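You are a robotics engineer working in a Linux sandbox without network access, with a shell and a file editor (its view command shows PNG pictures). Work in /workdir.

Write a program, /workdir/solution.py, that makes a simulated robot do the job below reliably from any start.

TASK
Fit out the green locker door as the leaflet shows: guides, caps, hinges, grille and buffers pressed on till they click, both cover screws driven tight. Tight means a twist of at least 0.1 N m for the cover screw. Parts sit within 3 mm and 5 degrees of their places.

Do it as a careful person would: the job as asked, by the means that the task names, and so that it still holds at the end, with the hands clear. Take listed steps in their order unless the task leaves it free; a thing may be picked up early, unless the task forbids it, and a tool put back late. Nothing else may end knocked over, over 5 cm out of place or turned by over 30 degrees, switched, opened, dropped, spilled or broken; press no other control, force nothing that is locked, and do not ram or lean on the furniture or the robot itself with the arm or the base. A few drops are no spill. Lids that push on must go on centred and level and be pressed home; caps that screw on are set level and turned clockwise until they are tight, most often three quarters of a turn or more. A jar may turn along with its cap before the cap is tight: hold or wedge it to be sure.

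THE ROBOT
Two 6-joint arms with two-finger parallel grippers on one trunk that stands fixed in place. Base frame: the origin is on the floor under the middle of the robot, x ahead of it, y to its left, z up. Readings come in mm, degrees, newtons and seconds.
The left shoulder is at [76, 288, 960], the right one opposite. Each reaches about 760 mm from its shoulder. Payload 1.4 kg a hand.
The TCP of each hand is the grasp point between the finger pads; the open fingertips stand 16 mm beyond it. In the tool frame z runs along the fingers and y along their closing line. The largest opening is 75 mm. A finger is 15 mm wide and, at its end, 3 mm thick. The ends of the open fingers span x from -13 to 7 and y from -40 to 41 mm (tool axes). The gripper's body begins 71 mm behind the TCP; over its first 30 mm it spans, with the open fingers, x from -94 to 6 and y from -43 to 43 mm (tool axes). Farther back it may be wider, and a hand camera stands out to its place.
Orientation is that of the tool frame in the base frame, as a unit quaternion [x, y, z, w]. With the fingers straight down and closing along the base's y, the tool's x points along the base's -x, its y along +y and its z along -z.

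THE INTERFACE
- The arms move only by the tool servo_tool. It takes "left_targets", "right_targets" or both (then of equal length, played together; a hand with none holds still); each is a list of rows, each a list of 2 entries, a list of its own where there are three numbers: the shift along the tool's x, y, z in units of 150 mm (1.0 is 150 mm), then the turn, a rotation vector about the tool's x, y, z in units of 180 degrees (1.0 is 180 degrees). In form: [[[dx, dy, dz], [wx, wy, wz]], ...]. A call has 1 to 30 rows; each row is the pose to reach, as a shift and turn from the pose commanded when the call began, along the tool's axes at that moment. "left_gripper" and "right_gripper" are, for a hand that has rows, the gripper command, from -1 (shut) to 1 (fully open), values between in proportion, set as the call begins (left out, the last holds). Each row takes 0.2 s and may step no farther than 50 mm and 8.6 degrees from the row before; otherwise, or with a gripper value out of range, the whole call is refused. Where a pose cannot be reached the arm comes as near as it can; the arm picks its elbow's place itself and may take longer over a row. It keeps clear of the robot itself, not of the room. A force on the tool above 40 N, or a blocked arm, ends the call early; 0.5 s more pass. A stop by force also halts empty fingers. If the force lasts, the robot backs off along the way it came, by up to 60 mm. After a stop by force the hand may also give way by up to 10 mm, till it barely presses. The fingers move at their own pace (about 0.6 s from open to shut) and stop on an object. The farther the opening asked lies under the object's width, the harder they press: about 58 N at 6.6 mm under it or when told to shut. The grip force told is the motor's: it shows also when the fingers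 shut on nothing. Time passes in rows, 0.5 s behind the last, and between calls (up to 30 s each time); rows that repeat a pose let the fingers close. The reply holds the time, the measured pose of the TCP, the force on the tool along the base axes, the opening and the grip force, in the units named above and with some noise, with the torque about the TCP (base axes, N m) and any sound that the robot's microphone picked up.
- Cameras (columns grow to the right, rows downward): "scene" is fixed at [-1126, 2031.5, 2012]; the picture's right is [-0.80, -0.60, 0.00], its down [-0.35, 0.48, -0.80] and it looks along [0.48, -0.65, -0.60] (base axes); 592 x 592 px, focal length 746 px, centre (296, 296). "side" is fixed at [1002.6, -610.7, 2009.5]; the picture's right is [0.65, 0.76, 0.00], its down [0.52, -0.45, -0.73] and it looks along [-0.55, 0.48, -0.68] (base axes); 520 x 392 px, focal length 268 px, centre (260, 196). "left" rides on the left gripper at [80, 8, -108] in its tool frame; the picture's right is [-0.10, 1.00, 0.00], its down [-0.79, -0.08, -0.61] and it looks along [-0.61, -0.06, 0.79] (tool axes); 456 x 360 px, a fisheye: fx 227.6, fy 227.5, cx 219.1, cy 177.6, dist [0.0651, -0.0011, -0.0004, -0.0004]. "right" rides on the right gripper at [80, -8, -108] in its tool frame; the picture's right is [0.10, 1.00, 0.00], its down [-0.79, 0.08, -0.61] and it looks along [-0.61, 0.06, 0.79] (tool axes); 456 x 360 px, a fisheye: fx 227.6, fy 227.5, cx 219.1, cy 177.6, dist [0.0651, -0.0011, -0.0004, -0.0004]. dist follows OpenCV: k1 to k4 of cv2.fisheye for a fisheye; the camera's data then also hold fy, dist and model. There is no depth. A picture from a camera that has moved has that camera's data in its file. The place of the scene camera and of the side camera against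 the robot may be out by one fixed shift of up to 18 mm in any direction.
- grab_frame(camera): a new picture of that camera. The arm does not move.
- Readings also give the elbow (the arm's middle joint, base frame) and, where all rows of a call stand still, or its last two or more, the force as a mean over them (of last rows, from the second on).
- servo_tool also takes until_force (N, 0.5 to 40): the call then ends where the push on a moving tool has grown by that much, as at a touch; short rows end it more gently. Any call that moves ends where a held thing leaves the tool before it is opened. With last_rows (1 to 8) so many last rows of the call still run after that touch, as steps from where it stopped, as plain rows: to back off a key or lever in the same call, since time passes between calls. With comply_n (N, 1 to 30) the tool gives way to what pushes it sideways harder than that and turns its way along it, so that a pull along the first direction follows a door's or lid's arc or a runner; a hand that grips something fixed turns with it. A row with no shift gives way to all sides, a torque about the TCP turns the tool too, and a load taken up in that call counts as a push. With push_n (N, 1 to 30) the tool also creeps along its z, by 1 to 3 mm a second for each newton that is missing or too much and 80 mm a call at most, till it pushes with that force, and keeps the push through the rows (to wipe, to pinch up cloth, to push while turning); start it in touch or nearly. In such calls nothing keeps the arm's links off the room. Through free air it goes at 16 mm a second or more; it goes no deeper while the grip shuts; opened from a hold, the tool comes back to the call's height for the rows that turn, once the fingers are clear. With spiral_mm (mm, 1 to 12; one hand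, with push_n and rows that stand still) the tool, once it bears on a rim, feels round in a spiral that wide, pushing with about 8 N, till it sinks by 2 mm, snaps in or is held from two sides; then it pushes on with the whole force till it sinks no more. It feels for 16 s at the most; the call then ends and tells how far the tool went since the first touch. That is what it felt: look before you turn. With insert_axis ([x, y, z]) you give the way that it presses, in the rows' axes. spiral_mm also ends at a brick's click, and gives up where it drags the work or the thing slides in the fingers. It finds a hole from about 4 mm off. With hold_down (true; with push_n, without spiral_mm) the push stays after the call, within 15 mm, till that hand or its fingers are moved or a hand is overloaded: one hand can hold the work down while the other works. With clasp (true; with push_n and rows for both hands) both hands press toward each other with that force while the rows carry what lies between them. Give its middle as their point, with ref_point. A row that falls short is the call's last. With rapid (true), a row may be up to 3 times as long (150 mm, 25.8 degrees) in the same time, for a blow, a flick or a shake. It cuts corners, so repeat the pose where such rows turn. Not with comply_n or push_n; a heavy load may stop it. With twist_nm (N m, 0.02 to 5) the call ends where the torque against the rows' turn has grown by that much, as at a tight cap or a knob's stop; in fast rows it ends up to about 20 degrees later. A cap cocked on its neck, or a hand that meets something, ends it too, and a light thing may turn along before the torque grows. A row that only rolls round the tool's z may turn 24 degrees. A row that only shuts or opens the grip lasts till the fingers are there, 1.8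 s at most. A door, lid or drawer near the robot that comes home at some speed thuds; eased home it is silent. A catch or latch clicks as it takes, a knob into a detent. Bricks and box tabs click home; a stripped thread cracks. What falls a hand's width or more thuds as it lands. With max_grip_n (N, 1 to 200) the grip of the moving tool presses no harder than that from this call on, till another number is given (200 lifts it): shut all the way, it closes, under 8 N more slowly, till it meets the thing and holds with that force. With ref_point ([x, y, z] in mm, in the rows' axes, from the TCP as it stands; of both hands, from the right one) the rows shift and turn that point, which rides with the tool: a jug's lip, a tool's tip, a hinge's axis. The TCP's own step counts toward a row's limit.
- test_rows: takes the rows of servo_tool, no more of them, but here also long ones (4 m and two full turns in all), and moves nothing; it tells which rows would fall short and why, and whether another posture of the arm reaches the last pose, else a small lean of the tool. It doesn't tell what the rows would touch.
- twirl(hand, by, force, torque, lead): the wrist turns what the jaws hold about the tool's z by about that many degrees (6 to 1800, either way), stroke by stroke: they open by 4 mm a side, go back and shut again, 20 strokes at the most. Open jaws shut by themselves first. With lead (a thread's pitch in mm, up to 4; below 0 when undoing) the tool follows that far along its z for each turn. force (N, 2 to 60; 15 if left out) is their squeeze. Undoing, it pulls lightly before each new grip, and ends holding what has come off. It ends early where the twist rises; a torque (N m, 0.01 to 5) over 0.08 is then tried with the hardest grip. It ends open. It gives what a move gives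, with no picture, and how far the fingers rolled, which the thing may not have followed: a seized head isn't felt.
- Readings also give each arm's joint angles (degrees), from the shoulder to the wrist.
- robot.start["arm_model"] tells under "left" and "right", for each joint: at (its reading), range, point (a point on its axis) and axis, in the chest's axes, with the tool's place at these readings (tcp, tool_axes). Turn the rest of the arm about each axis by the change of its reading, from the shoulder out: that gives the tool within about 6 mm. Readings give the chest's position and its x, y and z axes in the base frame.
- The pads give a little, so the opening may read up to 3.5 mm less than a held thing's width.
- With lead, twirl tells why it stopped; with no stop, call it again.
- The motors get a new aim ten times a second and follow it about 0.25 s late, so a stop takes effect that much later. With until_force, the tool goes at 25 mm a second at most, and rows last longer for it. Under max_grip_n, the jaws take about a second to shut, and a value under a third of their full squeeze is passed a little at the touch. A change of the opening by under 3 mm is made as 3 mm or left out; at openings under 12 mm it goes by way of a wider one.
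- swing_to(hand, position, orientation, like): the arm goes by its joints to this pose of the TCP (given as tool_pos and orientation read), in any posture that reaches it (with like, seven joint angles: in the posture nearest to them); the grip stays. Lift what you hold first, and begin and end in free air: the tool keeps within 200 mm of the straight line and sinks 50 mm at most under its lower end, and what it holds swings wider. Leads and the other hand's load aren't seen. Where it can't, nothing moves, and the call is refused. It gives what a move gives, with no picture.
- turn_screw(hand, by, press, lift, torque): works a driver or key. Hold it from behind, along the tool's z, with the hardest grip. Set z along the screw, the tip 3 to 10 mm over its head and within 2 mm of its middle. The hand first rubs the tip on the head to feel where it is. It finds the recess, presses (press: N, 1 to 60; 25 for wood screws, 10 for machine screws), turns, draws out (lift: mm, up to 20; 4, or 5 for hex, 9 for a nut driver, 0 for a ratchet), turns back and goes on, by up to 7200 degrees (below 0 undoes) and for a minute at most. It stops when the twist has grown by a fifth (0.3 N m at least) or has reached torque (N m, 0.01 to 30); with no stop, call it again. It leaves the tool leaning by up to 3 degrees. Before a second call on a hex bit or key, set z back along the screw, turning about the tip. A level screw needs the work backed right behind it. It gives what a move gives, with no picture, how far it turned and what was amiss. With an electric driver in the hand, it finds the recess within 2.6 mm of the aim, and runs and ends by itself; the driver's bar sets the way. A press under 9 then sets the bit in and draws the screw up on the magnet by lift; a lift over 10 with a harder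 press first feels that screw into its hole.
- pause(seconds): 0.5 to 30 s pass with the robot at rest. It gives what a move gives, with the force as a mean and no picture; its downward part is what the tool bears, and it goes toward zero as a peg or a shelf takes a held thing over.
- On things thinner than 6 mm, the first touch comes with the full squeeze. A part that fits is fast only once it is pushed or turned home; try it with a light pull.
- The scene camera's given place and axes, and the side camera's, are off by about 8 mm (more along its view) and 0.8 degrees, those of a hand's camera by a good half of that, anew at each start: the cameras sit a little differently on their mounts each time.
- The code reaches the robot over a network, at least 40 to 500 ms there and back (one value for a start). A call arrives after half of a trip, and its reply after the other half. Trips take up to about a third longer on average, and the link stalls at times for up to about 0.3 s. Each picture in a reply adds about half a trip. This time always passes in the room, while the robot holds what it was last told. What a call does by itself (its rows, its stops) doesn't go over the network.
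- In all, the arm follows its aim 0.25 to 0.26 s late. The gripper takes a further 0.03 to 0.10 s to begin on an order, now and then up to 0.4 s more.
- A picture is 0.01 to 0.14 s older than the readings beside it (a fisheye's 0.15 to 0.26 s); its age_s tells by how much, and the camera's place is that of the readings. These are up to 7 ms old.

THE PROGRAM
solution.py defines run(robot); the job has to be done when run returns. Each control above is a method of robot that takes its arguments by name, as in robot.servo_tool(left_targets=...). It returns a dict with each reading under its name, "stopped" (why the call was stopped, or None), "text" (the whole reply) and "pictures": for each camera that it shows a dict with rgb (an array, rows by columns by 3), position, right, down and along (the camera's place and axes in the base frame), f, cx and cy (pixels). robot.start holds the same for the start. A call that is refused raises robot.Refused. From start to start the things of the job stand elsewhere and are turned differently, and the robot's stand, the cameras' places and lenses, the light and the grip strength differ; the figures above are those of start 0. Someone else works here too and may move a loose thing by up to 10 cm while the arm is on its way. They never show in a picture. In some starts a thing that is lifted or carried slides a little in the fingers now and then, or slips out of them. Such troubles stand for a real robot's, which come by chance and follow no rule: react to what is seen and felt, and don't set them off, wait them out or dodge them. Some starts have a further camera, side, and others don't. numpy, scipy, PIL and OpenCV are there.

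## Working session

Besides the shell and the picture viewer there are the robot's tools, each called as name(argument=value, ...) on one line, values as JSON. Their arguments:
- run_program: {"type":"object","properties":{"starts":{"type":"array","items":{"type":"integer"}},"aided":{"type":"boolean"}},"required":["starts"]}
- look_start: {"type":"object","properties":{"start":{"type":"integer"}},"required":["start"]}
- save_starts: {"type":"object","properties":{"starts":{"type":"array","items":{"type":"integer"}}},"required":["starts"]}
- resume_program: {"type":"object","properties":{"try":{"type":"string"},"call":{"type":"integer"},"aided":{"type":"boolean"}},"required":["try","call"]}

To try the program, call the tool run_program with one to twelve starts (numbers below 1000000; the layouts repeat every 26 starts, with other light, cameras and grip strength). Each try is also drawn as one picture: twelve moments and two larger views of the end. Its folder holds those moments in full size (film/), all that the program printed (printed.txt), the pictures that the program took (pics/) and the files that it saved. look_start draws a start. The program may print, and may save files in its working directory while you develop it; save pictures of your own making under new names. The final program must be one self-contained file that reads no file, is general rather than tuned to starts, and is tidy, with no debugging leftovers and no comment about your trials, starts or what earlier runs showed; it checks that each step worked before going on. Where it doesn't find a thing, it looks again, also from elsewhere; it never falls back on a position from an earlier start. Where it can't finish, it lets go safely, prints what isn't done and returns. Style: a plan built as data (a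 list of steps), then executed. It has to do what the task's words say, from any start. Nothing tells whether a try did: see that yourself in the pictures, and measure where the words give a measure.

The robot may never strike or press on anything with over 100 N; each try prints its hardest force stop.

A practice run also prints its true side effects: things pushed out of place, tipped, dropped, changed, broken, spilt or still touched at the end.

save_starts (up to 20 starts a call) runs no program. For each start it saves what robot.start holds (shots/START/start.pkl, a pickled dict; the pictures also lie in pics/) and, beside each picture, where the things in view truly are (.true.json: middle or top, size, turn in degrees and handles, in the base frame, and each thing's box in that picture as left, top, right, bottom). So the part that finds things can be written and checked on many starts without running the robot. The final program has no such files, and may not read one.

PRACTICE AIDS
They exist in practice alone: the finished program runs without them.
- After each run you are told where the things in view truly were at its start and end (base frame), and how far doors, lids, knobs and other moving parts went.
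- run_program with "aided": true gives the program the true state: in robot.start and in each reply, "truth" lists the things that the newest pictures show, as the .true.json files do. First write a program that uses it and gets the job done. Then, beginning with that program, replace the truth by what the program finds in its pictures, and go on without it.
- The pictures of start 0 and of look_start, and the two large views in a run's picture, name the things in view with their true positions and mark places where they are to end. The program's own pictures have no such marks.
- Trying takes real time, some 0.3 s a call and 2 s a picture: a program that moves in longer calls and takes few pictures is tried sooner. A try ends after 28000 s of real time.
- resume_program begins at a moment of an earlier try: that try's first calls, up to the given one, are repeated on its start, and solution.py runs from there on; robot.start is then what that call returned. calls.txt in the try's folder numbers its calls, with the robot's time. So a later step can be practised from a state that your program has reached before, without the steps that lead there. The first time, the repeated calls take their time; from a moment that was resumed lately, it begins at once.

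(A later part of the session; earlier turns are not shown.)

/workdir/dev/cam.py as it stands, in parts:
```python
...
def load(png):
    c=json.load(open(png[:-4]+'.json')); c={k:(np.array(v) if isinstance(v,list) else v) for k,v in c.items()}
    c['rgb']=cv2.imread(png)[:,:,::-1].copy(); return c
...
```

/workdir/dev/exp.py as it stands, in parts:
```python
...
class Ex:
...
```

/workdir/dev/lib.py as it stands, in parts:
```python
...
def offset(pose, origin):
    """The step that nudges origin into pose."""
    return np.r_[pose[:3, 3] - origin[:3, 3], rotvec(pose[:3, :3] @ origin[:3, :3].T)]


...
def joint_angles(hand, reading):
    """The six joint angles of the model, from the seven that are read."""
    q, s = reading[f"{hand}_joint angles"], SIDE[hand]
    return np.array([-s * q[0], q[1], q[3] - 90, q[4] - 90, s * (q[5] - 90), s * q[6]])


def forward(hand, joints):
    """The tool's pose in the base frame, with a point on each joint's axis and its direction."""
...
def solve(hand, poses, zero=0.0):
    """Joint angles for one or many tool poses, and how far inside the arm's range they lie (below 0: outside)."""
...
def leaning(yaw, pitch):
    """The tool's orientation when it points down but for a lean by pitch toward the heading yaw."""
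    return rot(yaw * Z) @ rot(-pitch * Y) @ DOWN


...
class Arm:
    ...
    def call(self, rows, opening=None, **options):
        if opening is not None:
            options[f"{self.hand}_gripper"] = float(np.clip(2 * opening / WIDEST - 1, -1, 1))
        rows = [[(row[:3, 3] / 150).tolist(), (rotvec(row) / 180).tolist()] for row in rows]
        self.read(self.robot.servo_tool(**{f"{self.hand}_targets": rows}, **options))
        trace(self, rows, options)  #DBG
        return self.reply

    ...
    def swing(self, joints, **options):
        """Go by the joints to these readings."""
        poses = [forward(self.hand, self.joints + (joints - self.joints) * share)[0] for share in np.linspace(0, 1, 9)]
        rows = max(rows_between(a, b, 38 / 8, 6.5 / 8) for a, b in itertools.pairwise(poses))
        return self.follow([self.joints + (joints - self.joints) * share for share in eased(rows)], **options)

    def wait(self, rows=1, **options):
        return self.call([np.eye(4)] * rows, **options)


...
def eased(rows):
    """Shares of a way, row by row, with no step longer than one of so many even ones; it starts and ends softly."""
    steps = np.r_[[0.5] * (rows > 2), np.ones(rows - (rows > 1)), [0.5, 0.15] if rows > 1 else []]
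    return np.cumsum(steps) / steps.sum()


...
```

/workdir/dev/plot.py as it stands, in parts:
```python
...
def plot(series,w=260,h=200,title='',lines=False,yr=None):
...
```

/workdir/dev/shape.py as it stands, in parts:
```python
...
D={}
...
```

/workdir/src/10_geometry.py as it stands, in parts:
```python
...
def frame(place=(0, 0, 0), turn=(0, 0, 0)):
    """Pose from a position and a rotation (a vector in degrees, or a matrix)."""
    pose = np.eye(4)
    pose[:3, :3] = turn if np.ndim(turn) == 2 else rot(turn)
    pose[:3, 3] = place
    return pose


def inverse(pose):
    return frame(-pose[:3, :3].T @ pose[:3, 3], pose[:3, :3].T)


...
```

```bash
cd /workdir && cat src/50_arm.py src/60_bench.py src/99_debug.py dev/exp.py dev/dbg.py dev/build.py solution.py
```

```text
# ---------------------------------------------------------------- the arms

FRICTION = np.array([0.1, 0.3, 0.25, 0.5, 0.45, 0.5])
BACKLASH = np.array([0.16, 0.05, 0.03, 0.04, 0.08, 0.08])
JOINT_SCATTER = np.array([0.1, 0.05, 0.05, 0.08, 0.12, 0.12])
POSE_SCATTER = np.diag([0.4, 0.4, 0.4, 0.1, 0.1, 0.1]) ** 2
ERROR_SPREADS = np.r_[1, 1.5, 1.5, 3, 2, 2.5, 2, 2, 3, 0.5, 0.7, 0.4, 15, 15, 15, 0.6, 1, 2, 0.04, 0.1, 0.3, 1, [0.4] * 6]
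WIDEST = 75.0


class Arm:
    """An arm with its hand. It learns from the hand's pictures where it truly stands in the kit's frame."""

    def __init__(self, robot, hand):
        self.robot, self.hand = robot, hand
        self.base = np.eye(4)
        self.errors, self.doubt = np.zeros(len(ERROR_SPREADS)), np.diag(ERROR_SPREADS ** 2)
        self.sightings = []
        self.drag, self.slack, self.residue = np.zeros(6), np.zeros(6), np.zeros(6)
        self.joints = joint_angles(hand, robot.start)
        self.read(robot.start)
        picture = robot.start["pictures"][hand]
        self.lens = Lens(picture)
        self.mount = inverse(self.read_pose) @ camera_pose(picture)
        self.load = None

    def read(self, reply):
        self.reply = reply
        self.gap = reply[f"{self.hand}_finger_gap"]
        self.force = np.array(reply[f"{self.hand}_contact_force"])
        self.read_pose = frame(reply[f"{self.hand}_tool_pos"],
                               Rotation.from_quat(reply[f"{self.hand}_orientation"]).as_matrix())
        joints = joint_angles(self.hand, reply)
        tool, points, axes = forward(self.hand, joints)
        slopes = jacobian(tool, points, axes)[:3]
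        joints += slopes.T @ np.linalg.solve(slopes @ slopes.T + 0.5 * np.eye(3), self.read_pose[:3, 3] - tool[:3, 3])
        self.slack = np.clip(self.slack - (joints - self.joints), -BACKLASH, BACKLASH)
        self.residue = self.residue * np.exp(-np.abs(joints - self.joints).max() / 60)
        self.joints = joints

    def predict(self, joints, slack):
        """The true pose of the hand at these joint readings, and its slopes by the errors of the arm."""
        zero, mount, base, sag, play = np.split(self.errors, (6, 12, 18, 22))
        torques = gravity_torques(*forward(self.hand, joints))
        tool, points, axes = forward(self.hand, joints + zero + np.r_[0, sag, 0] * torques + (1 + play) * slack)
        stand = nudged(self.base, base, carry(self.base, shoulder(self.hand)))
        pose = stand @ tool @ frame(mount[:3], mount[3:])
        slopes = jacobian(pose, carry(stand, points), axes @ stand[:3, :3].T)
        return pose, np.c_[slopes, lever(np.zeros(3), pose[:3, :3]), lever(pose[:3, 3] - carry(stand, shoulder(self.hand))),
                           (slopes * torques)[:, 1:5], slopes * slack]

    @property
    def pose(self):
        return nudged(self.predict(self.joints, self.slack)[0], self.residue)

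    def uncertainty(self):
        slopes = self.predict(self.joints, self.slack)[1]
        return slopes @ self.doubt @ slopes.T + scatter(slopes)

    def learn(self, pose, information):
        """Take in a pose of the hand that a picture gave, with what the picture alone says about it."""
        slopes = self.predict(self.joints, self.slack)[1]
        weight = np.linalg.inv(np.eye(6) + information @ scatter(slopes)) @ information
        pull = np.linalg.solve(self.uncertainty(), offset(pose, self.pose))
        measured = nudged(pose, np.linalg.solve(information + 1e-2 * np.eye(6), pull))
        self.sightings = self.sightings[:16] + self.sightings[16:][-30:] + [(self.joints, self.slack, measured, weight)]
        for _ in range(3 if len(self.sightings) < 4 else 1):
            total, push = np.diag(ERROR_SPREADS ** -2.0), -self.errors / ERROR_SPREADS ** 2
            for joints, slack, seen, trust in self.sightings:
                expected, slopes = self.predict(joints, slack)
                miss = offset(seen, expected)
                trust = trust / (1 + miss @ trust @ miss / 40 * (len(self.sightings) >= 4))
                total, push = total + slopes.T @ trust @ slopes, push + slopes.T @ trust @ miss
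            self.doubt = np.linalg.inv(total)
            self.errors = self.errors + self.doubt @ push
        expected, slopes = self.predict(self.joints, self.slack)
        loose = JOINT_SCATTER ** 2 * (slopes[:, :6].T @ np.linalg.solve(scatter(slopes), offset(pose, expected)))
        self.slack = np.clip(self.slack + loose, -BACKLASH, BACKLASH)
        self.residue = offset(pose, self.predict(self.joints, self.slack)[0])

    def reach(self, poses):
        """Joint readings for these true poses, roughly, and how far inside the arm's range they lie."""
        zero, mount, base, sag, _ = np.split(self.errors, (6, 12, 18, 22))
        stand = nudged(self.base, base, carry(self.base, shoulder(self.hand)))
        return solve(self.hand, inverse(stand) @ poses @ inverse(frame(mount[:3], mount[3:])),
                     zero + np.r_[0, sag, 0] * [0, 13, 6.5, 0.5, 0, 0])

    def joints_for(self, pose):
        """The joint readings that bring the hand from where it is to this true pose."""
        aim = pose
        for _ in range(2):
            joints = self.reach(aim)[0]
            aim = nudged(aim, offset(pose, nudged(self.predict(joints, self.slack)[0], self.residue)))
        joints = self.reach(aim)[0]
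        slack = np.clip(self.slack - (joints - self.joints) * 2, -BACKLASH, BACKLASH)
        return joints - (slack - self.slack) * (1 + self.errors[22:])

    def call(self, rows, opening=None, **options):
        if opening is not None:
            options[f"{self.hand}_gripper"] = float(np.clip(2 * opening / WIDEST - 1, -1, 1))
        rows = [[(row[:3, 3] / 150).tolist(), (rotvec(row) / 180).tolist()] for row in rows]
        self.read(self.robot.servo_tool(**{f"{self.hand}_targets": rows}, **options))
        trace(self, rows, options)  #DBG
        return self.reply

    def follow(self, path, still=1, **options):
        """Go through these joint readings, one to a row, leading each joint by its friction. False if stopped."""
        for first in range(0, len(path), 24):
            aim, last, rows = forward(self.hand, self.joints + FRICTION * self.drag)[0], self.joints, [np.eye(4)]
            for joints in path[first:first + 24]:
                self.drag, last = np.clip(self.drag + (joints - last) / 0.08, -1, 1), joints
                rows.append(inverse(aim) @ forward(self.hand, joints + FRICTION * self.drag)[0])
            steps = [blend(a, b, k / n) for a, b in itertools.pairwise(rows)
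                     for n in [rows_between(a, b, 49, 8.4)] for k in range(1, n + 1)]
            steps += steps[-1:] * still * (first + 24 >= len(path))
            if self.call(steps[:30], **options)["stopped"]:
                return False
        return True

    def glide(self, pose, speed=60, **options):
        """Go along a straight line to a true pose, at about this many mm a second."""
        start = self.pose
        shares = eased(rows_between(start, pose, speed / 5, min(5, speed / 15)))
        return self.follow([self.joints_for(blend(start, pose, share)) for share in shares], **options)

    def swing(self, joints, **options):
        """Go by the joints to these readings."""
        poses = [forward(self.hand, self.joints + (joints - self.joints) * share)[0] for share in np.linspace(0, 1, 9)]
        rows = max(rows_between(a, b, 38 / 8, 6.5 / 8) for a, b in itertools.pairwise(poses))
        return self.follow([self.joints + (joints - self.joints) * share for share in eased(rows)], **options)

    def wait(self, rows=1, **options):
        return self.call([np.eye(4)] * rows, **options)


def scatter(slopes):
    return POSE_SCATTER + slopes[:, :6] * JOINT_SCATTER ** 2 @ slopes[:, :6].T


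def rows_between(a, b, shift, turn):
    step = offset(b, a)
    return max(1, int(np.ceil(max(np.linalg.norm(step[:3]) / shift, np.linalg.norm(step[3:]) / turn))))


def eased(rows):
    """Shares of a way, row by row, with no step longer than one of so many even ones; it starts and ends softly."""
    steps = np.r_[[0.5] * (rows > 2), np.ones(rows - (rows > 1)), [0.5, 0.15] if rows > 1 else []]
    return np.cumsum(steps) / steps.sum()


def camera_pose(picture):
    left, _, right = np.linalg.svd(np.array([picture["right"], picture["down"], picture["along"]]).T)
    return frame(picture["position"], left @ right)


# ---------------------------------------------------------------- what the cameras see

CLEAR_OF_HAND = ((0, 0), (456, 280))


@dataclass(eq=False)
class Part:
    kind: str
    pose: np.ndarray
    fitted: bool = False

    @property
    def model(self):
        return SHAPES[self.kind]

    @property
    def middle(self):
        return carry(self.pose, self.model.middle)


class View:
    """A picture from a hand, with the pose and the opening of that hand."""

    def __init__(self, arm, picture):
        self.arm, self.lens, self.pose, self.gap = arm, arm.lens, arm.pose, arm.gap
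        self.images = {1: picture["rgb"].astype(np.float32)}

    def image(self, scale):
        if scale not in self.images:
            self.images[scale] = cv2.resize(self.images[1], None, fx=1 / scale, fy=1 / scale, interpolation=cv2.INTER_AREA)
        return self.images[scale]

    @property
    def camera(self):
        return self.pose @ self.arm.mount

    def draw(self, bodies, window, scale=1, fine=2):
        """A drawing of these bodies, and after them the hand."""
        eye = inverse(self.camera)
        bodies = bodies + gripper_bodies(self.arm.hand, self.pose, self.gap)
        return Drawing(self.lens, [(model, eye @ pose) for model, pose in bodies], window, scale, fine)

    def window(self, model, pose, margin=8):
        pixels = self.lens.project(carry(inverse(self.camera) @ pose, model.outline))
        return pixels.min(0) - margin, pixels.max(0) + margin


def fit_mount(arm, views):
    """Find how the camera sits on its hand, from the fingers in its pictures."""
    given, step = nudged(arm.mount, np.array([0, 0, 0, 0, 0.5, 0])), np.zeros(6)
    for scale in (8, 4, 4, 2, 2, 1, 1):
        arm.mount = nudged(given, step)
        found = [(view.draw([], CLEAR_OF_HAND, scale).marks(view.image(scale), [1, 2]), frame((0, view.gap / 2, 0)))
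                 for view in views]
        step, _ = least_squares(lambda x: np.concatenate(
            [marks.errors(arm.lens, inverse(nudged(given, x)) @ pose) for marks, pose in found]) / (1 + len(views)),
            [5, 4, 5, 0.3, 0.3, 0.3], step)
    arm.mount = nudged(given, step)


def fit_view(view, landmarks, others, prior, scales):
    """Move the view's pose till the landmarks lie where the picture shows them. Gives the information and the share that agree."""
    guess, step = view.pose, np.zeros(6)
    for scale in scales:
        marks = view.draw(landmarks + others, CLEAR_OF_HAND, scale).marks(view.image(scale), range(len(landmarks)))

        def errors(x):
            return marks.errors(view.lens, inverse(nudged(guess, x) @ view.arm.mount) @ landmarks[0][1]) / 3

        step, information = least_squares(errors, prior, step, knee=0.8)
        view.pose = nudged(guess, step)
    return information, np.sum(np.abs(errors(step)) < 0.6) / (len(marks.spreads) + 10)


def fit_body(model, guess, views, others, prior, scales, extra=None):
    """The pose near the guess at which the views show a body; others(view) lists what else is there."""
    middle, step = carry(guess, model.middle), np.zeros(6)
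    for scale in scales:
        pose, found = nudged(guess, step, middle), []
        for view in views:
            drawing = view.draw([(model, pose)] + others(view), view.window(model, pose, 4 + 2 * scale), scale)
            found.append((view.lens, inverse(view.camera), drawing.marks(view.image(scale), [0])))

        def errors(x):
            moved = nudged(guess, x, middle)
            return np.concatenate([marks.errors(lens, eye @ moved) / 2 for lens, eye, marks in found]
                                  + [extra(moved) if extra else []])

        step, information = least_squares(errors, prior, step, knee=1.2, rounds=3)
    return nudged(guess, step, middle), information
import sys; sys.path.insert(0, '/workdir/dev')  #DBG
from dbg import trace  #DBG
from lib import *
import pickle,dbg
from dbg import log
from shape import overlay
class Ex:
    def __init__(s,robot,kit=None):
        s.robot=robot;s.arms={h:Arm(robot,h) for h in HANDS};s.parts={};s.n=0;s.views=[]
        if kit is None:
            st=[t for t in robot.start['truth'] if t['name']=='door stiffener'][0]['centre'];kit=(st[0]+162,st[1],752)
        s.kit=np.array(kit,float)
        for a in s.arms.values(): a.base=frame(-s.kit)
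    def bodies(s,but=()): return [(p.model,p.pose) for p in s.parts.values() if p not in but and all(a.load is None or a.load[0] is not p for a in s.arms.values())]
    def held(s,v): return [(v.arm.load[0].model,v.pose@v.arm.load[1])] if v.arm.load else []
    def look(s,a,scales=(2,2,1,1),learn=True):
        v=View(a,s.robot.grab_frame(camera=a.hand)['pictures'][a.hand]);s.views.append(v)
        if scales:
            g=v.pose;I,ok=fit_view(v,[(DOOR,np.eye(4)),(BOARD,np.eye(4))],s.bodies()+s.held(v),a.uncertainty(),scales)
            if learn: a.learn(v.pose,I)
            log('   look',offset(v.pose,g),'ok %.2f'%ok)
        return v
    def show(s,v,name='',win=((70,20),(380,230)),zoom=3):
        eye=inverse(v.camera);B=[(DOOR,np.eye(4)),(BOARD,np.eye(4))]+s.bodies()+s.held(v)+gripper_bodies(v.arm.hand,v.pose,v.gap)
        s.n+=1;cv2.imwrite('o%02d%s.png'%(s.n,name),overlay(v.lens,v.image(1),[(m,eye@T) for m,T in B],win,zoom))
    def park(s,a): a.swing(solve(a.hand,frame((230,SIDE[a.hand]*430,980),leaning(0,0)))[0])
    def travel(s,a,T,z=90,**kw):
        p=a.pose
        if p[2,3]<z-5: a.glide(shifted(p,(z-p[2,3])*Z),100,still=0)
        up=shifted(T,max(0,z-T[2,3])*Z);assert a.reach(up)[1]>0,('reach',up[:3,3],a.reach(up))
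        a.swing(a.joints_for(up),**kw)
        if T[2,3]<z: a.glide(T,80)
    def calibrate(s,a):
        sd=SIDE[a.hand];V=[]
        for k,(p,yaw,pitch) in enumerate((((-110,60,140),-30,5),((-130,0,110),-80,10),((-70,130,100),20,20),((-120,120,90),-30,-10),((-20,200,90),-70,30))):
            T=frame(np.array(p)*[1,sd,1],leaning(sd*yaw,pitch))
            while a.reach(T)[1]<3: T=shifted(T,unit((carry(a.base,shoulder(a.hand))-T[:3,3])*[1,1,0])*10)
            a.swing(a.joints_for(T),opening=(75,30,50,10,75)[k],still=3)
            v=s.look(a,None);V.append(v)
            if k==0: fit_mount(a,V)
            if k==3: fit_mount(a,V)
            g=v.pose;I,ok=fit_view(v,[(DOOR,np.eye(4)),(BOARD,np.eye(4))],[],a.uncertainty()*2,(8,8,8,4,4,4,2,2,1,1) if k<2 else (4,4,2,2,1,1));a.learn(v.pose,I)
            log('   cal',offset(v.pose,g),'ok %.2f'%ok)
import numpy as np,time
np.set_printoptions(precision=1,suppress=True,linewidth=200)
LOG=None;T0=time.time()
SKIP=('left_','right_','chest','head','time_s','left joints','right joints')
def log(*a):
    global LOG
    if LOG is None: LOG=open('trace.txt','w')
    print(*a,file=LOG,flush=True)
def extra(r): return ' | '.join(l for l in r['text'].split('\n') if l and not l.startswith(SKIP))
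def trace(arm,rows,options):
    r=arm.reply;h=arm.hand
    log('%6.1f'%r['time_s'],h[0],len(rows),{k.split('_',1)[1] if k.startswith(h) else k:np.round(v,2).tolist() for k,v in options.items()},arm.pose[:3,3],'F',arm.force,'gap',arm.gap,r[h+'_grip_force'],r['stopped'] or '',extra(r))
import glob,sys,re
def build(final=False):
    text=''.join(open(f).read() for f in sorted(glob.glob('/workdir/src/[0-9]*.py')))
    if final: text=''.join(l for l in text.splitlines(True) if '#DBG' not in l)
    return text
if __name__=='__main__':
    open('/workdir/dev/lib.py','w').write(build())
    if 'dbg' in sys.argv: open('/workdir/solution.py','w').write(build())
    if 'final' in sys.argv: open('/workdir/solution.py','w').write(build(True))
import sys; sys.path.insert(0,'/workdir/dev')
from exp import *
def run(robot):
    e=Ex(robot);L,R=e.arms.values();e.park(R);e.calibrate(L);a=L
    rng=np.random.default_rng(0)
    T=frame((-20,60,40),leaning(-20,20));e.travel(a,T,opening=10);e.look(a)
    for k in range(7):
        T2=nudged(T,rng.normal(size=6)*[3,3,2,.5,.5,.5]);out=[]
        a.glide(shifted(T2,20*Z));a.glide(T2,30);out.append(offset(a.pose,T2)[:3]);e.look(a);out.append(offset(a.pose,T2)[:3])
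        a.glide(T2,30);out.append(offset(a.pose,T2)[:3]);e.look(a);out.append(offset(a.pose,T2)[:3])
        T3=shifted(T2,-10*Z);a.glide(T3,20);out.append(offset(a.pose,T3)[:3]);e.look(a);out.append(offset(a.pose,T3)[:3]);print(*out)
    for p,yaw,pitch in(((0,60,0),0,10),((20,60,0),-20,35),((30,20,0),-90,55),((-150,310,0),0,-42)):
        T=frame(np.array(p)+50*Z,leaning(yaw,pitch))
        if a.reach(T)[1]<2: print('skip');continue
        e.travel(a,T);e.look(a)
        a.glide(shifted(T,-52*Z),15,until_force=6);v=e.look(a,learn=False);e.show(v)
        low=lambda P:carry(v.pose,P)[:,2].min().round(1)
        print(pitch,a.reply['stopped'],a.force,'tip',low(GRIPPERS['left'][1].corners[:8]),'finger',low(GRIPPERS['left'][1].corners),'palm',low(GRIPPERS['left'][0].corners),'cam',v.camera[:3,3],offset(v.pose,a.pose))
    e.travel(a,shifted(T,60*Z))
```

View /workdir/start0/pics/000_side.png

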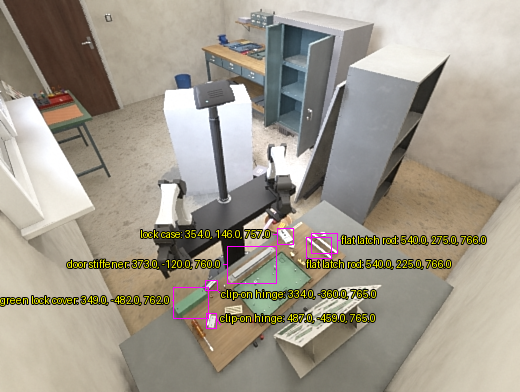

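```bash
cd /workdir && ls v | tail -60; ls runs runs/010_start9; tail -22 runs/010_start9/trace.txt | cut -c1-400; cat dev/mont.py; python - <<'E'
import json
t=json.load(open('shots/9/pics/000_scene.true.json')) 
print(type(t)); 
for x in (t if isinstance(t,list) else t['things']): print(x)
E
```

```text
a.png
b.png
c.png
d.png
runs:
002_start1
004_start0
005_start0
006_start9
007_start0
007_start1
007_start2
007_start3
007_start4
007_start5
008_start3
009_start1
009_start19
009_start3
009_start9
010_start9

runs/010_start9:
calls.txt
film
film.png
o01.png
o02.png
o03.png
pics
printed.txt
solution.py
trace.txt
   look [-0.3  0.1 -0.2  0.   0.  -0. ] ok 0.68
  87.7 l 6 {} [-23.1  60.7  30.8] F [ 0.6 -0.2  2. ] gap 10.6 0.0  
   look [ 0.  -0.2  0.2 -0.  -0.  -0. ] ok 0.70
  89.9 l 5 {} [-22.2  59.9  90.3] F [ 0.6 -1.3 -3.8] gap 10.6 0.0  
  92.1 l 7 {} [-0.4 60.4 91.1] F [-11.7   6.7  -0.4] gap 10.6 0.1  
  94.0 l 6 {} [ 0.5 60.1 49.4] F [-0.4  0.9  2. ] gap 10.6 0.1  
   look [ 0.6 -0.5  0.1  0.  -0.   0. ] ok 0.69
  98.0 l 21 {'until_force': 6} [-0.4 59.8 20.8] F [-9.3  5.8  1.8] gap 10.8 0.2 stopped in row 14 (left hand): the force on the tool changed by as much as was asked; the commanded pose now lies on the row's line, as far along as the tool got stopped in row 14 (left hand): the force on the tool changed by as much as was asked; the commanded pose now lies on the row's line, as far along as the tool 
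   look [ 0.1  0.2 -0.2 -0.   0.  -0.1] ok 0.65
 100.8 l 6 {} [ 0.2 60.1 92.5] F [-0.3 -0.8 -3.4] gap 10.6 0.1  
 103.1 l 8 {} [17.9 59.6 88. ] F [ 8.6 -5.3 -1.9] gap 10.6 0.1  
 105.0 l 6 {} [20.7 60.3 50.3] F [ 0.6 -0.8  3.5] gap 10.6 0.0  
   look [-0.1 -0.3 -0.2  0.1  0.1 -0. ] ok 0.58
 109.0 l 21 {'until_force': 6} [21.2 61.2 20.5] F [-6.4  4.2  1.6] gap 10.6 0.0 stopped in row 14 (left hand): the force on the tool changed by as much as was asked; the commanded pose now lies on the row's line, as far along as the tool got stopped in row 14 (left hand): the force on the tool changed by as much as was asked; the commanded pose now lies on the row's line, as far along as the tool 
   look [ 0.3 -0.5 -0.3 -0.1  0.   0.1] ok 0.58
 111.4 l 6 {} [23.3 59.5 92.5] F [ 0.1 -0.4 -3.8] gap 10.6 0.0  
 115.1 l 15 {} [29.5 21.5 90.1] F [-5.   0.4  1.6] gap 10.6 0.1  
 117.1 l 6 {} [29.1 20.3 49.1] F [0.  0.8 3. ] gap 10.6 0.2  
   look [ 0.3 -1.1  0.4  0.   0.   0. ] ok 0.64
 120.0 l 21 {'until_force': 6} [28.8 20.2 31.4] F [ 9.1 -2.8 -0.3] gap 10.6 0.1 stopped in row 9 (left hand): the force on the tool changed by as much as was asked; the commanded pose now lies on the row's line, as far along as the tool got stopped in row 9 (left hand): the force on the tool changed by as much as was asked; the commanded pose now lies on the row's line, as far along as the tool go
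   look [-0.6 -0.4 -1.4  0.1  0.1 -0.1] ok 0.70
 122.3 l 5 {} [29.  20.  91.7] F [ 0.8 -0.7 -4.6] gap 10.6 0.1  
import sys,cv2,numpy as np
def mont(files,out,cols=2,scale=1.0):
    ims=[cv2.imread(f) if isinstance(f,str) else f for f in files]
    ims=[cv2.resize(i,None,fx=scale,fy=scale,interpolation=cv2.INTER_CUBIC) for i in ims]
    h=max(i.shape[0] for i in ims);w=max(i.shape[1] for i in ims)
    rows=(len(ims)+cols-1)//cols
    M=np.zeros((rows*h,cols*w,3),np.uint8)
    for k,i in enumerate(ims):
        M[(k//cols)*h:(k//cols)*h+i.shape[0],(k%cols)*w:(k%cols)*w+i.shape[1]]=i
    cv2.imwrite(out,M)
if __name__=='__main__':
    mont(sys.argv[4:],sys.argv[1],int(sys.argv[2]),float(sys.argv[3]))
<class 'dict'>
{'name': 'lock case', 'centre': [345.0, 225.0, 757.0], 'size': [100.0, 50.0, 10.0], 'yaw': -90.0, 'tilt': 0, 'foot_top_z': [752.0, 762.0], 'box': [179, 376, 221, 399]}
{'name': 'latch follower', 'centre': [420.0, 205.0, 766.0], 'size': [15.0, 42.0, 28.0], 'yaw': -90.0, 'tilt': 0, 'foot_top_z': [752.0, 780.0], 'box': [208, 352, 215, 367]}
{'name': 'profile barrel', 'centre': [490.0, 205.0, 765.0], 'size': [26.0, 15.0, 26.0], 'yaw': -90.0, 'tilt': 0, 'foot_top_z': [752.0, 778.0]}
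{'name': 'dead bolt', 'centre': [652.0, 257.0, 747.0], 'size': [14.0, 38.0, 24.0], 'yaw': -4.0, 'tilt': 94, 'foot_top_z': [739.0, 755.0]}
{'name': 'flat latch rod', 'centre': [490.0, 325.0, 766.0], 'size': [185.0, 14.0, 4.0], 'yaw': 0.0, 'tilt': 0, 'foot_top_z': [764.0, 768.0], 'box': [163, 344, 173, 370]}
{'name': 'flat latch rod', 'centre': [490.0, 375.0, 766.0], 'size': [185.0, 14.0, 4.0], 'yaw': 0.0, 'tilt': 0, 'foot_top_z': [764.0, 768.0], 'box': [144, 334, 158, 371]}
{'name': 'green lock cover', 'centre': [390.0, -355.0, 768.0], 'size': [153.0, 56.0, 33.0], 'yaw': 0.0, 'tilt': 0, 'foot_top_z': [752.0, 785.0], 'box': [394, 329, 436, 386]}
{'name': 'door stiffener', 'centre': [323.0, -20.0, 760.0], 'size': [308.0, 40.0, 16.0], 'yaw': -90.0, 'tilt': 0, 'foot_top_z': [752.0, 768.0], 'box': [235, 379, 354, 402]}
{'name': 'rod guide', 'centre': [578.0, 420.0, 754.0], 'size': [16.0, 26.0, 26.0], 'yaw': 113.0, 'tilt': 90, 'foot_top_z': [740.0, 769.0], 'box': [143, 313, 154, 324]}
{'name': 'door buffer', 'centre': [600.0, -245.0, 759.0], 'size': [14.0, 14.0, 22.0], 'yaw': 110.0, 'tilt': 90, 'foot_top_z': [752.0, 766.0]}
{'name': 'clip-on hinge', 'centre': [443.0, -230.0, 765.0], 'size': [58.0, 31.0, 26.0], 'yaw': -15.0, 'tilt': 0, 'foot_top_z': [752.0, 778.0], 'box': [359, 332, 369, 353]}
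{'name': 'cover screw', 'centre': [315.0, -285.0, 756.0], 'size': [11.0, 11.0, 18.0], 'yaw': 149.0, 'tilt': 77, 'foot_top_z': [749.0, 764.0]}
{'name': 'rod guide', 'centre': [469.0, 287.0, 760.0], 'size': [16.0, 26.0, 26.0], 'yaw': -122.0, 'tilt': 90, 'foot_top_z': [752.0, 768.0], 'box': [181, 340, 192, 353]}
{'name': 'push cap', 'centre': [547.0, -301.0, 761.0], 'size': [16.0, 16.0, 19.0], 'yaw': -173.0, 'tilt': 0, 'foot_top_z': [752.0, 771.0], 'box': [376, 309, 382, 316]}
{'name': 'door buffer', 'centre': [621.0, -177.0, 759.0], 'size': [14.0, 14.0, 22.0], 'yaw': 29.0, 'tilt': 90, 'foot_top_z': [752.0, 766.0]}
{'name': 'clip-on hinge', 'centre': [529.0, -358.0, 765.0], 'size': [58.0, 31.0, 26.0], 'yaw': 62.0, 'tilt': 0, 'foot_top_z': [752.0, 778.0], 'box': [389, 311, 409, 323]}
```

```bash
cd /workdir && cd dev && python mont.py ../v/a.png 2 0.7 ../runs/010_start9/o01.png ../runs/010_start9/o03.png && cd .. && cat runs/010_start9/printed.txt | head -30; ls runs/010_start9/film; ls runs/006_start9/pics | head -50
```

```text
[-1.3  1.  -0.7] [-1.7  1.2 -1.1] [ 1.2 -1.2  1.8] [ 1.1 -1.1  1.7] [-1.3  0.7 -1.7] [-0.9  1.  -1.9]
[-1.3  0.7 -0.6] [-1.3  0.2 -0.6] [ 0.8 -0.9  0.8] [ 0.6 -0.5  0.6] [-0.3  0.4 -1. ] [-0.   0.6 -1.2]
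[0.6 0.2 0.9] [ 0.2 -0.2  0.9] [-0.3 -0.  -0.6] [-0.8  0.  -1.2] [ 0.1 -0.5  0.3] [ 0.3 -0.5  0.5]
[-0.7 -0.4 -0.4] [-1.  -0.7 -0.4] [-1.1  1.1 -1.3] [-1.4  0.7 -1.7] [ 0.2 -0.5  0.2] [0.6 0.4 0.6]
[ 0.4 -0.8 -0.9] [ 0.5 -1.  -1.2] [-0.6  0.4  1.1] [-0.8  0.2  0.6] [-0.6  0.4 -0.8] [-0.6  0.2 -0.5]
[-1.   0.6 -1.1] [-1.4  0.2 -1.3] [ 0.5 -0.1  1.3] [0.7 0.2 1.5] [-0.5  0.6 -0.2] [-0.6  0.6 -0.4]
[-1.1  0.1 -1.5] [-1.   0.  -1.5] [ 1.4 -0.9  1. ] [ 1.1 -0.9  0.8] [-1.2  1.  -0.7] [-1.1  0.9 -0.6]
10 stopped in row 14 (left hand): the force on the tool changed by as much as was asked; the commanded pose now lies on the row's line, as far along as the tool got [-9.3  5.8  1.8] tip 5.1 finger 5.1 palm 88.7 cam [-90.6  69.6 107.9] [ 0.1  0.2 -0.2 -0.   0.  -0.1]
35 stopped in row 14 (left hand): the force on the tool changed by as much as was asked; the commanded pose now lies on the row's line, as far along as the tool got [-6.4  4.2  1.6] tip 4.5 finger 4.5 palm 78.4 cam [-87.4 109.1  60.9] [ 0.3 -0.5 -0.3 -0.1  0.   0.1]
55 stopped in row 9 (left hand): the force on the tool changed by as much as was asked; the commanded pose now lies on the row's line, as far along as the tool got [ 9.1 -2.8 -0.3] tip 16.4 finger 16.4 palm 70.2 cam [ 37.8 145.4  28.3] [-0.6 -0.4 -1.4  0.1  0.1 -0.1]
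skip
Traceback (most recent call last):
  File "solution.py", line 19, in run
    e.travel(a,shifted(T,60*Z))
    ~~~~~~~~^^^^^^^^^^^^^^^^^^^
  File "/workdir/dev/exp.py", line 28, in travel
    up=shifted(T,max(0,z-T[2,3])*Z);assert a.reach(up)[1]>0,('reach',up[:3,3],a.reach(up))
                                           ^^^^^^^^^^^^^^^^
AssertionError: ('reach', array([-150.,  310.,  110.]), (array([ -1.2,  56.4, -19.5,   6.1,  -1.7,  -0.2]), np.float64(-8.088425959038172)))
00_0s.png
01_14s.png
02_22s.png
03_34s.png
04_47s.png
05_59s.png
06_66s.png
07_79s.png
08_92s.png
09_105s.png
10_111s.png
11_122s.png
000_left.json
000_left.png
000_right.json
000_right.png
000_scene.json
000_scene.png
000_side.json
000_side.png
002_left.json
002_left.png
004_left.json
004_left.png
007_left.json
007_left.png
009_left.json
009_left.png
011_left.json
011_left.png
014_left.json
014_left.png
017_left.json
017_left.png
020_left.json
020_left.png
022_left.json
022_left.png
025_left.json
025_left.png
027_left.json
027_left.png
029_left.json
029_left.png
032_left.json
032_left.png
034_left.json
034_left.png
037_left.json
037_left.png
039_left.json
039_left.png
042_left.json
042_left.png
044_left.json
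044_left.png
046_left.json
046_left.png
049_left.json
049_left.png
051_left.json
051_left.png
```

View /workdir/v/a.png

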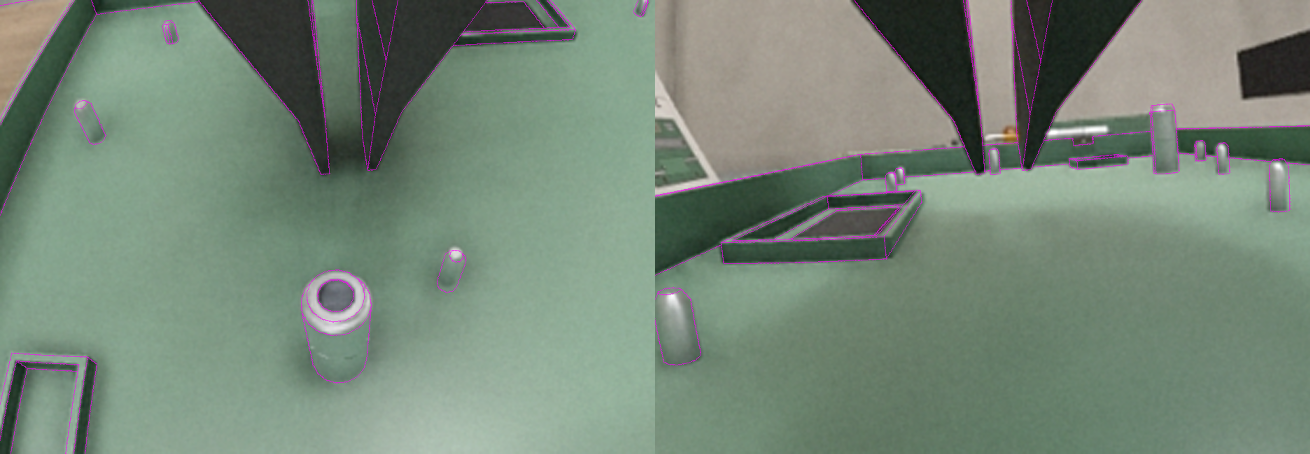

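```bash
cd /workdir && cat > solution.py <<'E'
import sys; sys.path.insert(0,'/workdir/dev')
from exp import *
def run(robot):
    e=Ex(robot);L,R=e.arms.values();a=L;rng=np.random.default_rng(1);D=[]
    for pos,yaw,pitch in(((420,200,850),-20,10),((560,60,850),-20,35)):
        q=solve('left',frame(pos,leaning(yaw,pitch)))[0];a.swing(q);a.wait(3)
        cmd=a.joints.copy();q0=cmd.copy()
        for k in range(50):
            step=rng.normal(size=6)*np.array([.25,.4,.4,.7,.7,.7])*rng.choice([.5,1,2,4])-0.2*(cmd-q0)
            n=int(rng.choice([1,3,5]));P=forward('left',cmd)[0]
            rows=[inverse(P)@forward('left',cmd+step*s)[0] for s in eased(n)];rows+=rows[-1:]
            a.call(rows);cmd=cmd+step;D.append((cmd.copy(),a.joints.copy(),n,a.force.copy(),joint_angles('left',a.reply)))
    pickle.dump(D,open('D.pkl','wb'))
E
cd dev && python build.py
```

```text
(no output)
```

run_program(starts=[9], aided=true)

```text
start 9: the program crashed; ended at 165 s after 89 calls; force stops 0; side effects: none; picture: runs/011_start9/film.png
truly, at the start (base frame, mm): lock case middle [345.0, 225.0, 757.0], turned -90.0 degrees; latch follower middle [420.0, 205.0, 766.0], turned -90.0 degrees; profile barrel middle [490.0, 205.0, 765.0], turned -90.0 degrees; dead bolt middle [652.0, 257.0, 747.0], turned -4.0 degrees; flat latch rod middle [490.0, 325.0, 766.0], turned 0.0 degrees; flat latch rod middle [490.0, 375.0, 766.0], turned 0.0 degrees; green lock cover middle [390.0, -355.0, 768.0], turned 0.0 degrees; door stiffener middle [323.0, -20.0, 760.0], turned -90.0 degrees; rod guide middle [578.0, 420.0, 754.0], turned 113.0 degrees; door buffer middle [600.0, -245.0, 759.0], turned 110.0 degrees; clip-on hinge middle [443.0, -230.0, 765.0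], turned -15.0 degrees; cover screw middle [315.0, -285.0, 756.0], turned 149.0 degrees; rod guide middle [469.0, 287.0, 760.0], turned -122.0 degrees; push cap middle [547.0, -301.0, 761.0], turned -173.0 degrees; door buffer middle [621.0, -177.0, 759.0], turned 29.0 degrees; clip-on hinge middle [529.0, -358.0, 765.0], turned 62.0 degrees
truly, at the end (base frame, mm): lock case middle [345.0, 225.0, 757.0], turned -90.0 degrees; latch follower middle [420.0, 205.0, 766.0], turned -90.0 degrees; profile barrel middle [490.0, 205.0, 765.0], turned -90.0 degrees; dead bolt middle [652.0, 257.0, 747.0], turned -4.0 degrees; flat latch rod middle [490.0, 325.0, 766.0], turned 0.0 degrees; flat latch rod middle [490.0, 375.0, 766.0], turned 0.0 degrees; green lock cover middle [390.0, -355.0, 768.0], turned 0.0 degrees; door stiffener middle [323.0, -20.0, 760.0], turned -90.0 degrees; rod guide middle [578.0, 420.0, 754.0], turned 113.0 degrees; door buffer middle [600.0, -245.0, 759.0], turned 110.0 degrees; clip-on hinge middle [443.0, -230.0, 765.0], turned -15.0 degrees; cover screw middle [315.0, -285.0, 756.0], turned 149.0 degrees; rod guide middle [469.0, 287.0, 760.0], turned -122.0 degrees; push cap middle [547.0, -301.0, 761.0], turned -173.0 degrees; door buffer middle [621.0, -177.0, 759.0], turned 29.0 degrees; clip-on hinge middle [529.0, -358.0, 765.0], turned 62.0 degrees
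Traceback (most recent call last):
  File "solution.py", line 12, in run
    a.call(rows);cmd=cmd+step;D.append((cmd.copy(),a.joints.copy(),n,a.force.copy(),joint_angles('left',a.reply)))
    ~~~~~~^^^^^^
  File "/workdir/dev/lib.py", line 695, in call
    self.read(self.robot.servo_tool(**{f"{self.hand}_targets": rows}, **options))
              ~~~~~~~~~~~~~~~~~~~~~^^^^^^^^^^^^^^^^^^^^^^^^^^^^^^^^^^^^^^^^^^^^^
Refused: row 1 steps farther than a row can; nothing moved
```

```bash
cd /workdir && sed -i 's/n=int(rng.choice(\[1,3,5\]));/n=int(rng.choice([1,3,5]));n=max(n,3*int(np.abs(step).sum()>5));/' solution.py
```

```text
(no output)
```

run_program(starts=[3], aided=true)

```text
start 3: the program ran to its end; ended at 190 s after 104 calls; force stops 0; side effects: none; picture: runs/012_start3/film.png
truly, at the start (base frame, mm): lock case middle [353.0, 212.0, 757.0], turned -96.0 degrees; latch follower middle [444.0, 250.0, 766.0], turned -145.0 degrees; profile barrel middle [387.0, 304.0, 765.0], turned -77.0 degrees; dead bolt middle [575.0, 212.0, 764.0], turned 146.0 degrees; flat latch rod middle [540.0, 325.0, 766.0], turned 0.0 degrees; flat latch rod middle [540.0, 375.0, 766.0], turned 0.0 degrees; green lock cover middle [351.0, -385.0, 762.0], turned 89.0 degrees; door stiffener middle [373.0, -20.0, 760.0], turned -90.0 degrees; rod guide middle [522.0, 419.0, 754.0], turned 121.0 degrees; push cap middle [673.0, -122.0, 761.0], turned 91.0 degrees; door buffer middle [656.0, -243.0, 759.0], turned 110.0 degrees; clip-on hinge middle [628.0, -350.0, 765.0], turned 108.0 degrees; cover screw middle [433.0, -214.0, 756.0], turned -90.0 degrees; rod guide middle [394.0, 364.0, 760.0], turned -147.0 degrees; push cap middle [730.0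, -307.0, 748.0], turned -91.0 degrees; door buffer middle [587.0, -212.0, 759.0], turned 96.0 degrees
truly, at the end (base frame, mm): lock case middle [353.0, 212.0, 757.0], turned -96.0 degrees; latch follower middle [444.0, 250.0, 766.0], turned -145.0 degrees; profile barrel middle [387.0, 304.0, 765.0], turned -77.0 degrees; dead bolt middle [575.0, 212.0, 764.0], turned 146.0 degrees; flat latch rod middle [540.0, 325.0, 766.0], turned 0.0 degrees; flat latch rod middle [540.0, 375.0, 766.0], turned 0.0 degrees; green lock cover middle [351.0, -385.0, 762.0], turned 89.0 degrees; door stiffener middle [373.0, -20.0, 760.0], turned -90.0 degrees; rod guide middle [522.0, 419.0, 754.0], turned 121.0 degrees; push cap middle [673.0, -122.0, 761.0], turned 91.0 degrees; door buffer middle [656.0, -243.0, 759.0], turned 110.0 degrees; clip-on hinge middle [628.0, -350.0, 765.0], turned 108.0 degrees; cover screw middle [433.0, -214.0, 756.0], turned -90.0 degrees; rod guide middle [394.0, 364.0, 760.0], turned -147.0 degrees; push cap middle [730.0, -307.0, 748.0], turned -91.0 degrees; door buffer middle [587.0, -212.0, 759.0], turned 96.0 degrees
```

```bash
cd /workdir/dev && cat plot.py; cat > f1.py <<'E'
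from lib import *
import pickle,glob
np.set_printoptions(precision=2,suppress=True,linewidth=200)
D=pickle.load(open(sorted(glob.glob('../runs/*/D.pkl'))[-1],'rb'))
im=np.full((2*260,6*240,3),255,np.uint8)
for b in range(2):
    d=D[b*50:b*50+50];C=np.array([x[0] for x in d]);Q=np.array([x[1] for x in d]);N=np.array([x[2] for x in d])
    E=C-Q;dQ=np.diff(Q,axis=0)
    for j in range(6):
        ox,oy=j*240+120,b*260+130;cv2.line(im,(ox-110,oy),(ox+110,oy),(200,200,200));cv2.line(im,(ox,oy-120),(ox,oy+120),(200,200,200))
        m=(E[1:,j][dQ[:,j]>.15].mean()+E[1:,j][dQ[:,j]<-.15].mean())/2
        print(b,j,'half band %.2f'%(E[1:,j][dQ[:,j]>.15].mean()-m),'sd %.2f %.2f'%(E[1:,j][dQ[:,j]>.15].std(),E[1:,j][dQ[:,j]<-.15].std()))
        for x,y,n in zip(dQ[:,j],E[1:,j]-m,N[1:]): cv2.circle(im,(int(ox+np.clip(x*55,-115,115)),int(oy-y*180)),3,{1:(0,0,255),3:(0,160,0),5:(255,0,0)}[n],-1)
cv2.imwrite('../v/a.png',im)
E
python f1.py
```

```text
import cv2,numpy as np
COL=[(200,60,0),(0,0,220),(0,150,0),(160,0,160),(0,160,200),(90,90,90)]
def plot(series,w=260,h=200,title='',lines=False,yr=None):
    im=np.full((h,w,3),255,np.uint8)
    x=np.concatenate([s[0] for s in series]);y=np.concatenate([s[1] for s in series])
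    x0,x1=x.min(),x.max();y0,y1=yr or (y.min(),y.max())
    f=lambda a,b:(int(5+(w-10)*(a-x0)/(x1-x0+1e-9)),int(h-5-(h-10)*(b-y0)/(y1-y0+1e-9)))
    cv2.line(im,f(x0,0),f(x1,0),(200,200,200));cv2.line(im,f(0,y0),f(0,y1),(200,200,200));cv2.rectangle(im,(0,0),(w-1,h-1),(0,0,0))
    for k,s in enumerate(series):
        P=[f(a,b) for a,b in zip(*s)]
        for p in P: cv2.circle(im,p,1,COL[k%6],-1)
        if lines: cv2.polylines(im,[np.array(P)],False,COL[k%6])
    cv2.putText(im,'%s y %.2f..%.2f x %.1f..%.1f'%(title,y0,y1,x0,x1),(4,12),0,.36,(0,0,0))
    return im
0 0 half band 0.04 sd 0.07 0.07
0 1 half band 0.22 sd 0.18 0.17
0 2 half band 0.06 sd 0.21 0.19
0 3 half band 0.46 sd 0.18 0.20
0 4 half band 0.41 sd 0.15 0.09
0 5 half band 0.56 sd 0.15 0.12
1 0 half band 0.04 sd 0.07 0.07
1 1 half band 0.33 sd 0.16 0.11
1 2 half band -0.09 sd 0.30 0.30
1 3 half band 0.48 sd 0.31 0.37
1 4 half band 0.39 sd 0.19 0.16
1 5 half band 0.51 sd 0.13 0.10
```

View /workdir/v/a.png

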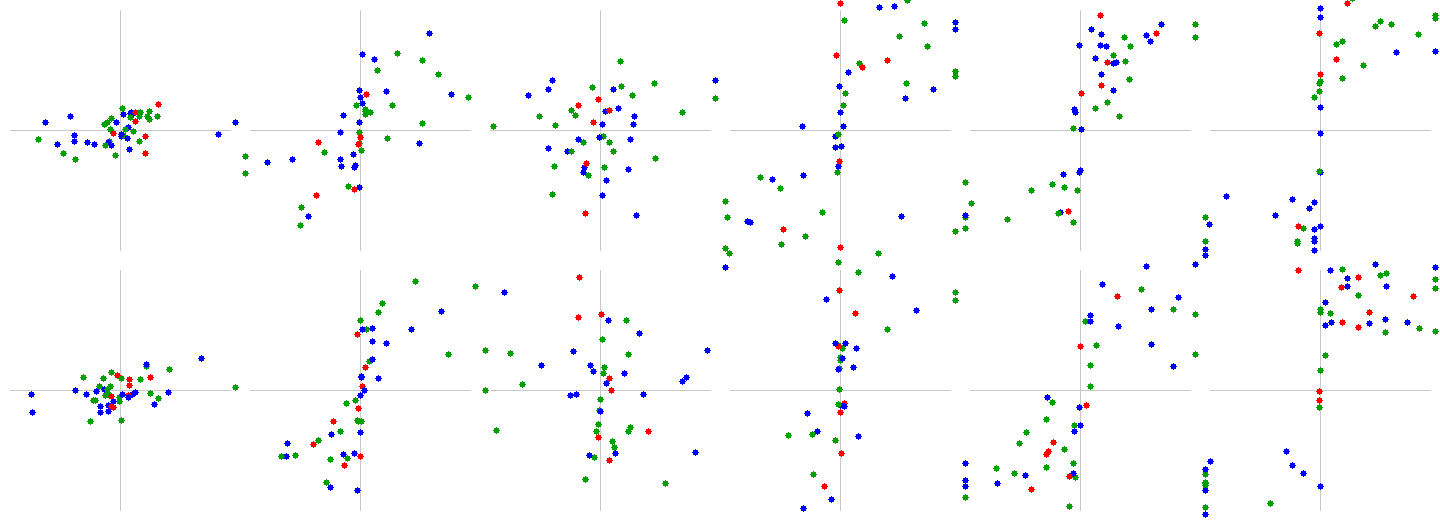

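```bash
cd /workdir/dev && cat > f2.py <<'E'
from lib import *
from plot import plot
import pickle,glob
np.set_printoptions(precision=2,suppress=True,linewidth=200)
D=pickle.load(open(sorted(glob.glob('../runs/*/D.pkl'))[-1],'rb'))
rows=[]
for b in range(2):
    d=D[b*50:b*50+50];C=np.array([x[0] for x in d]);Q=np.array([x[1] for x in d]);t=np.arange(50)
    rows.append(np.hstack([plot([(t,C[:,j]-C[0,j]),(t,Q[:,j]-C[0,j])],340,200,'j%d'%(j+1),True) for j in range(4)]))
    O=np.array([offset(forward('left',q)[0],forward('left',c)[0]) for q,c in zip(Q,C)])
    print(O.std(0))
    rows.append(np.hstack([plot([(t,O[:,j])],340,130,'xyz'[j],True) for j in range(3)]+[plot([(t,(C-Q)[:,2])],340,130,'e3',True)]))
cv2.imwrite('../v/a.png',np.vstack(rows))
E
python f2.py
```

```text
[1.47 1.35 1.46 0.41 0.39 0.49]
[1.58 1.27 2.55 0.46 0.44 0.42]
```

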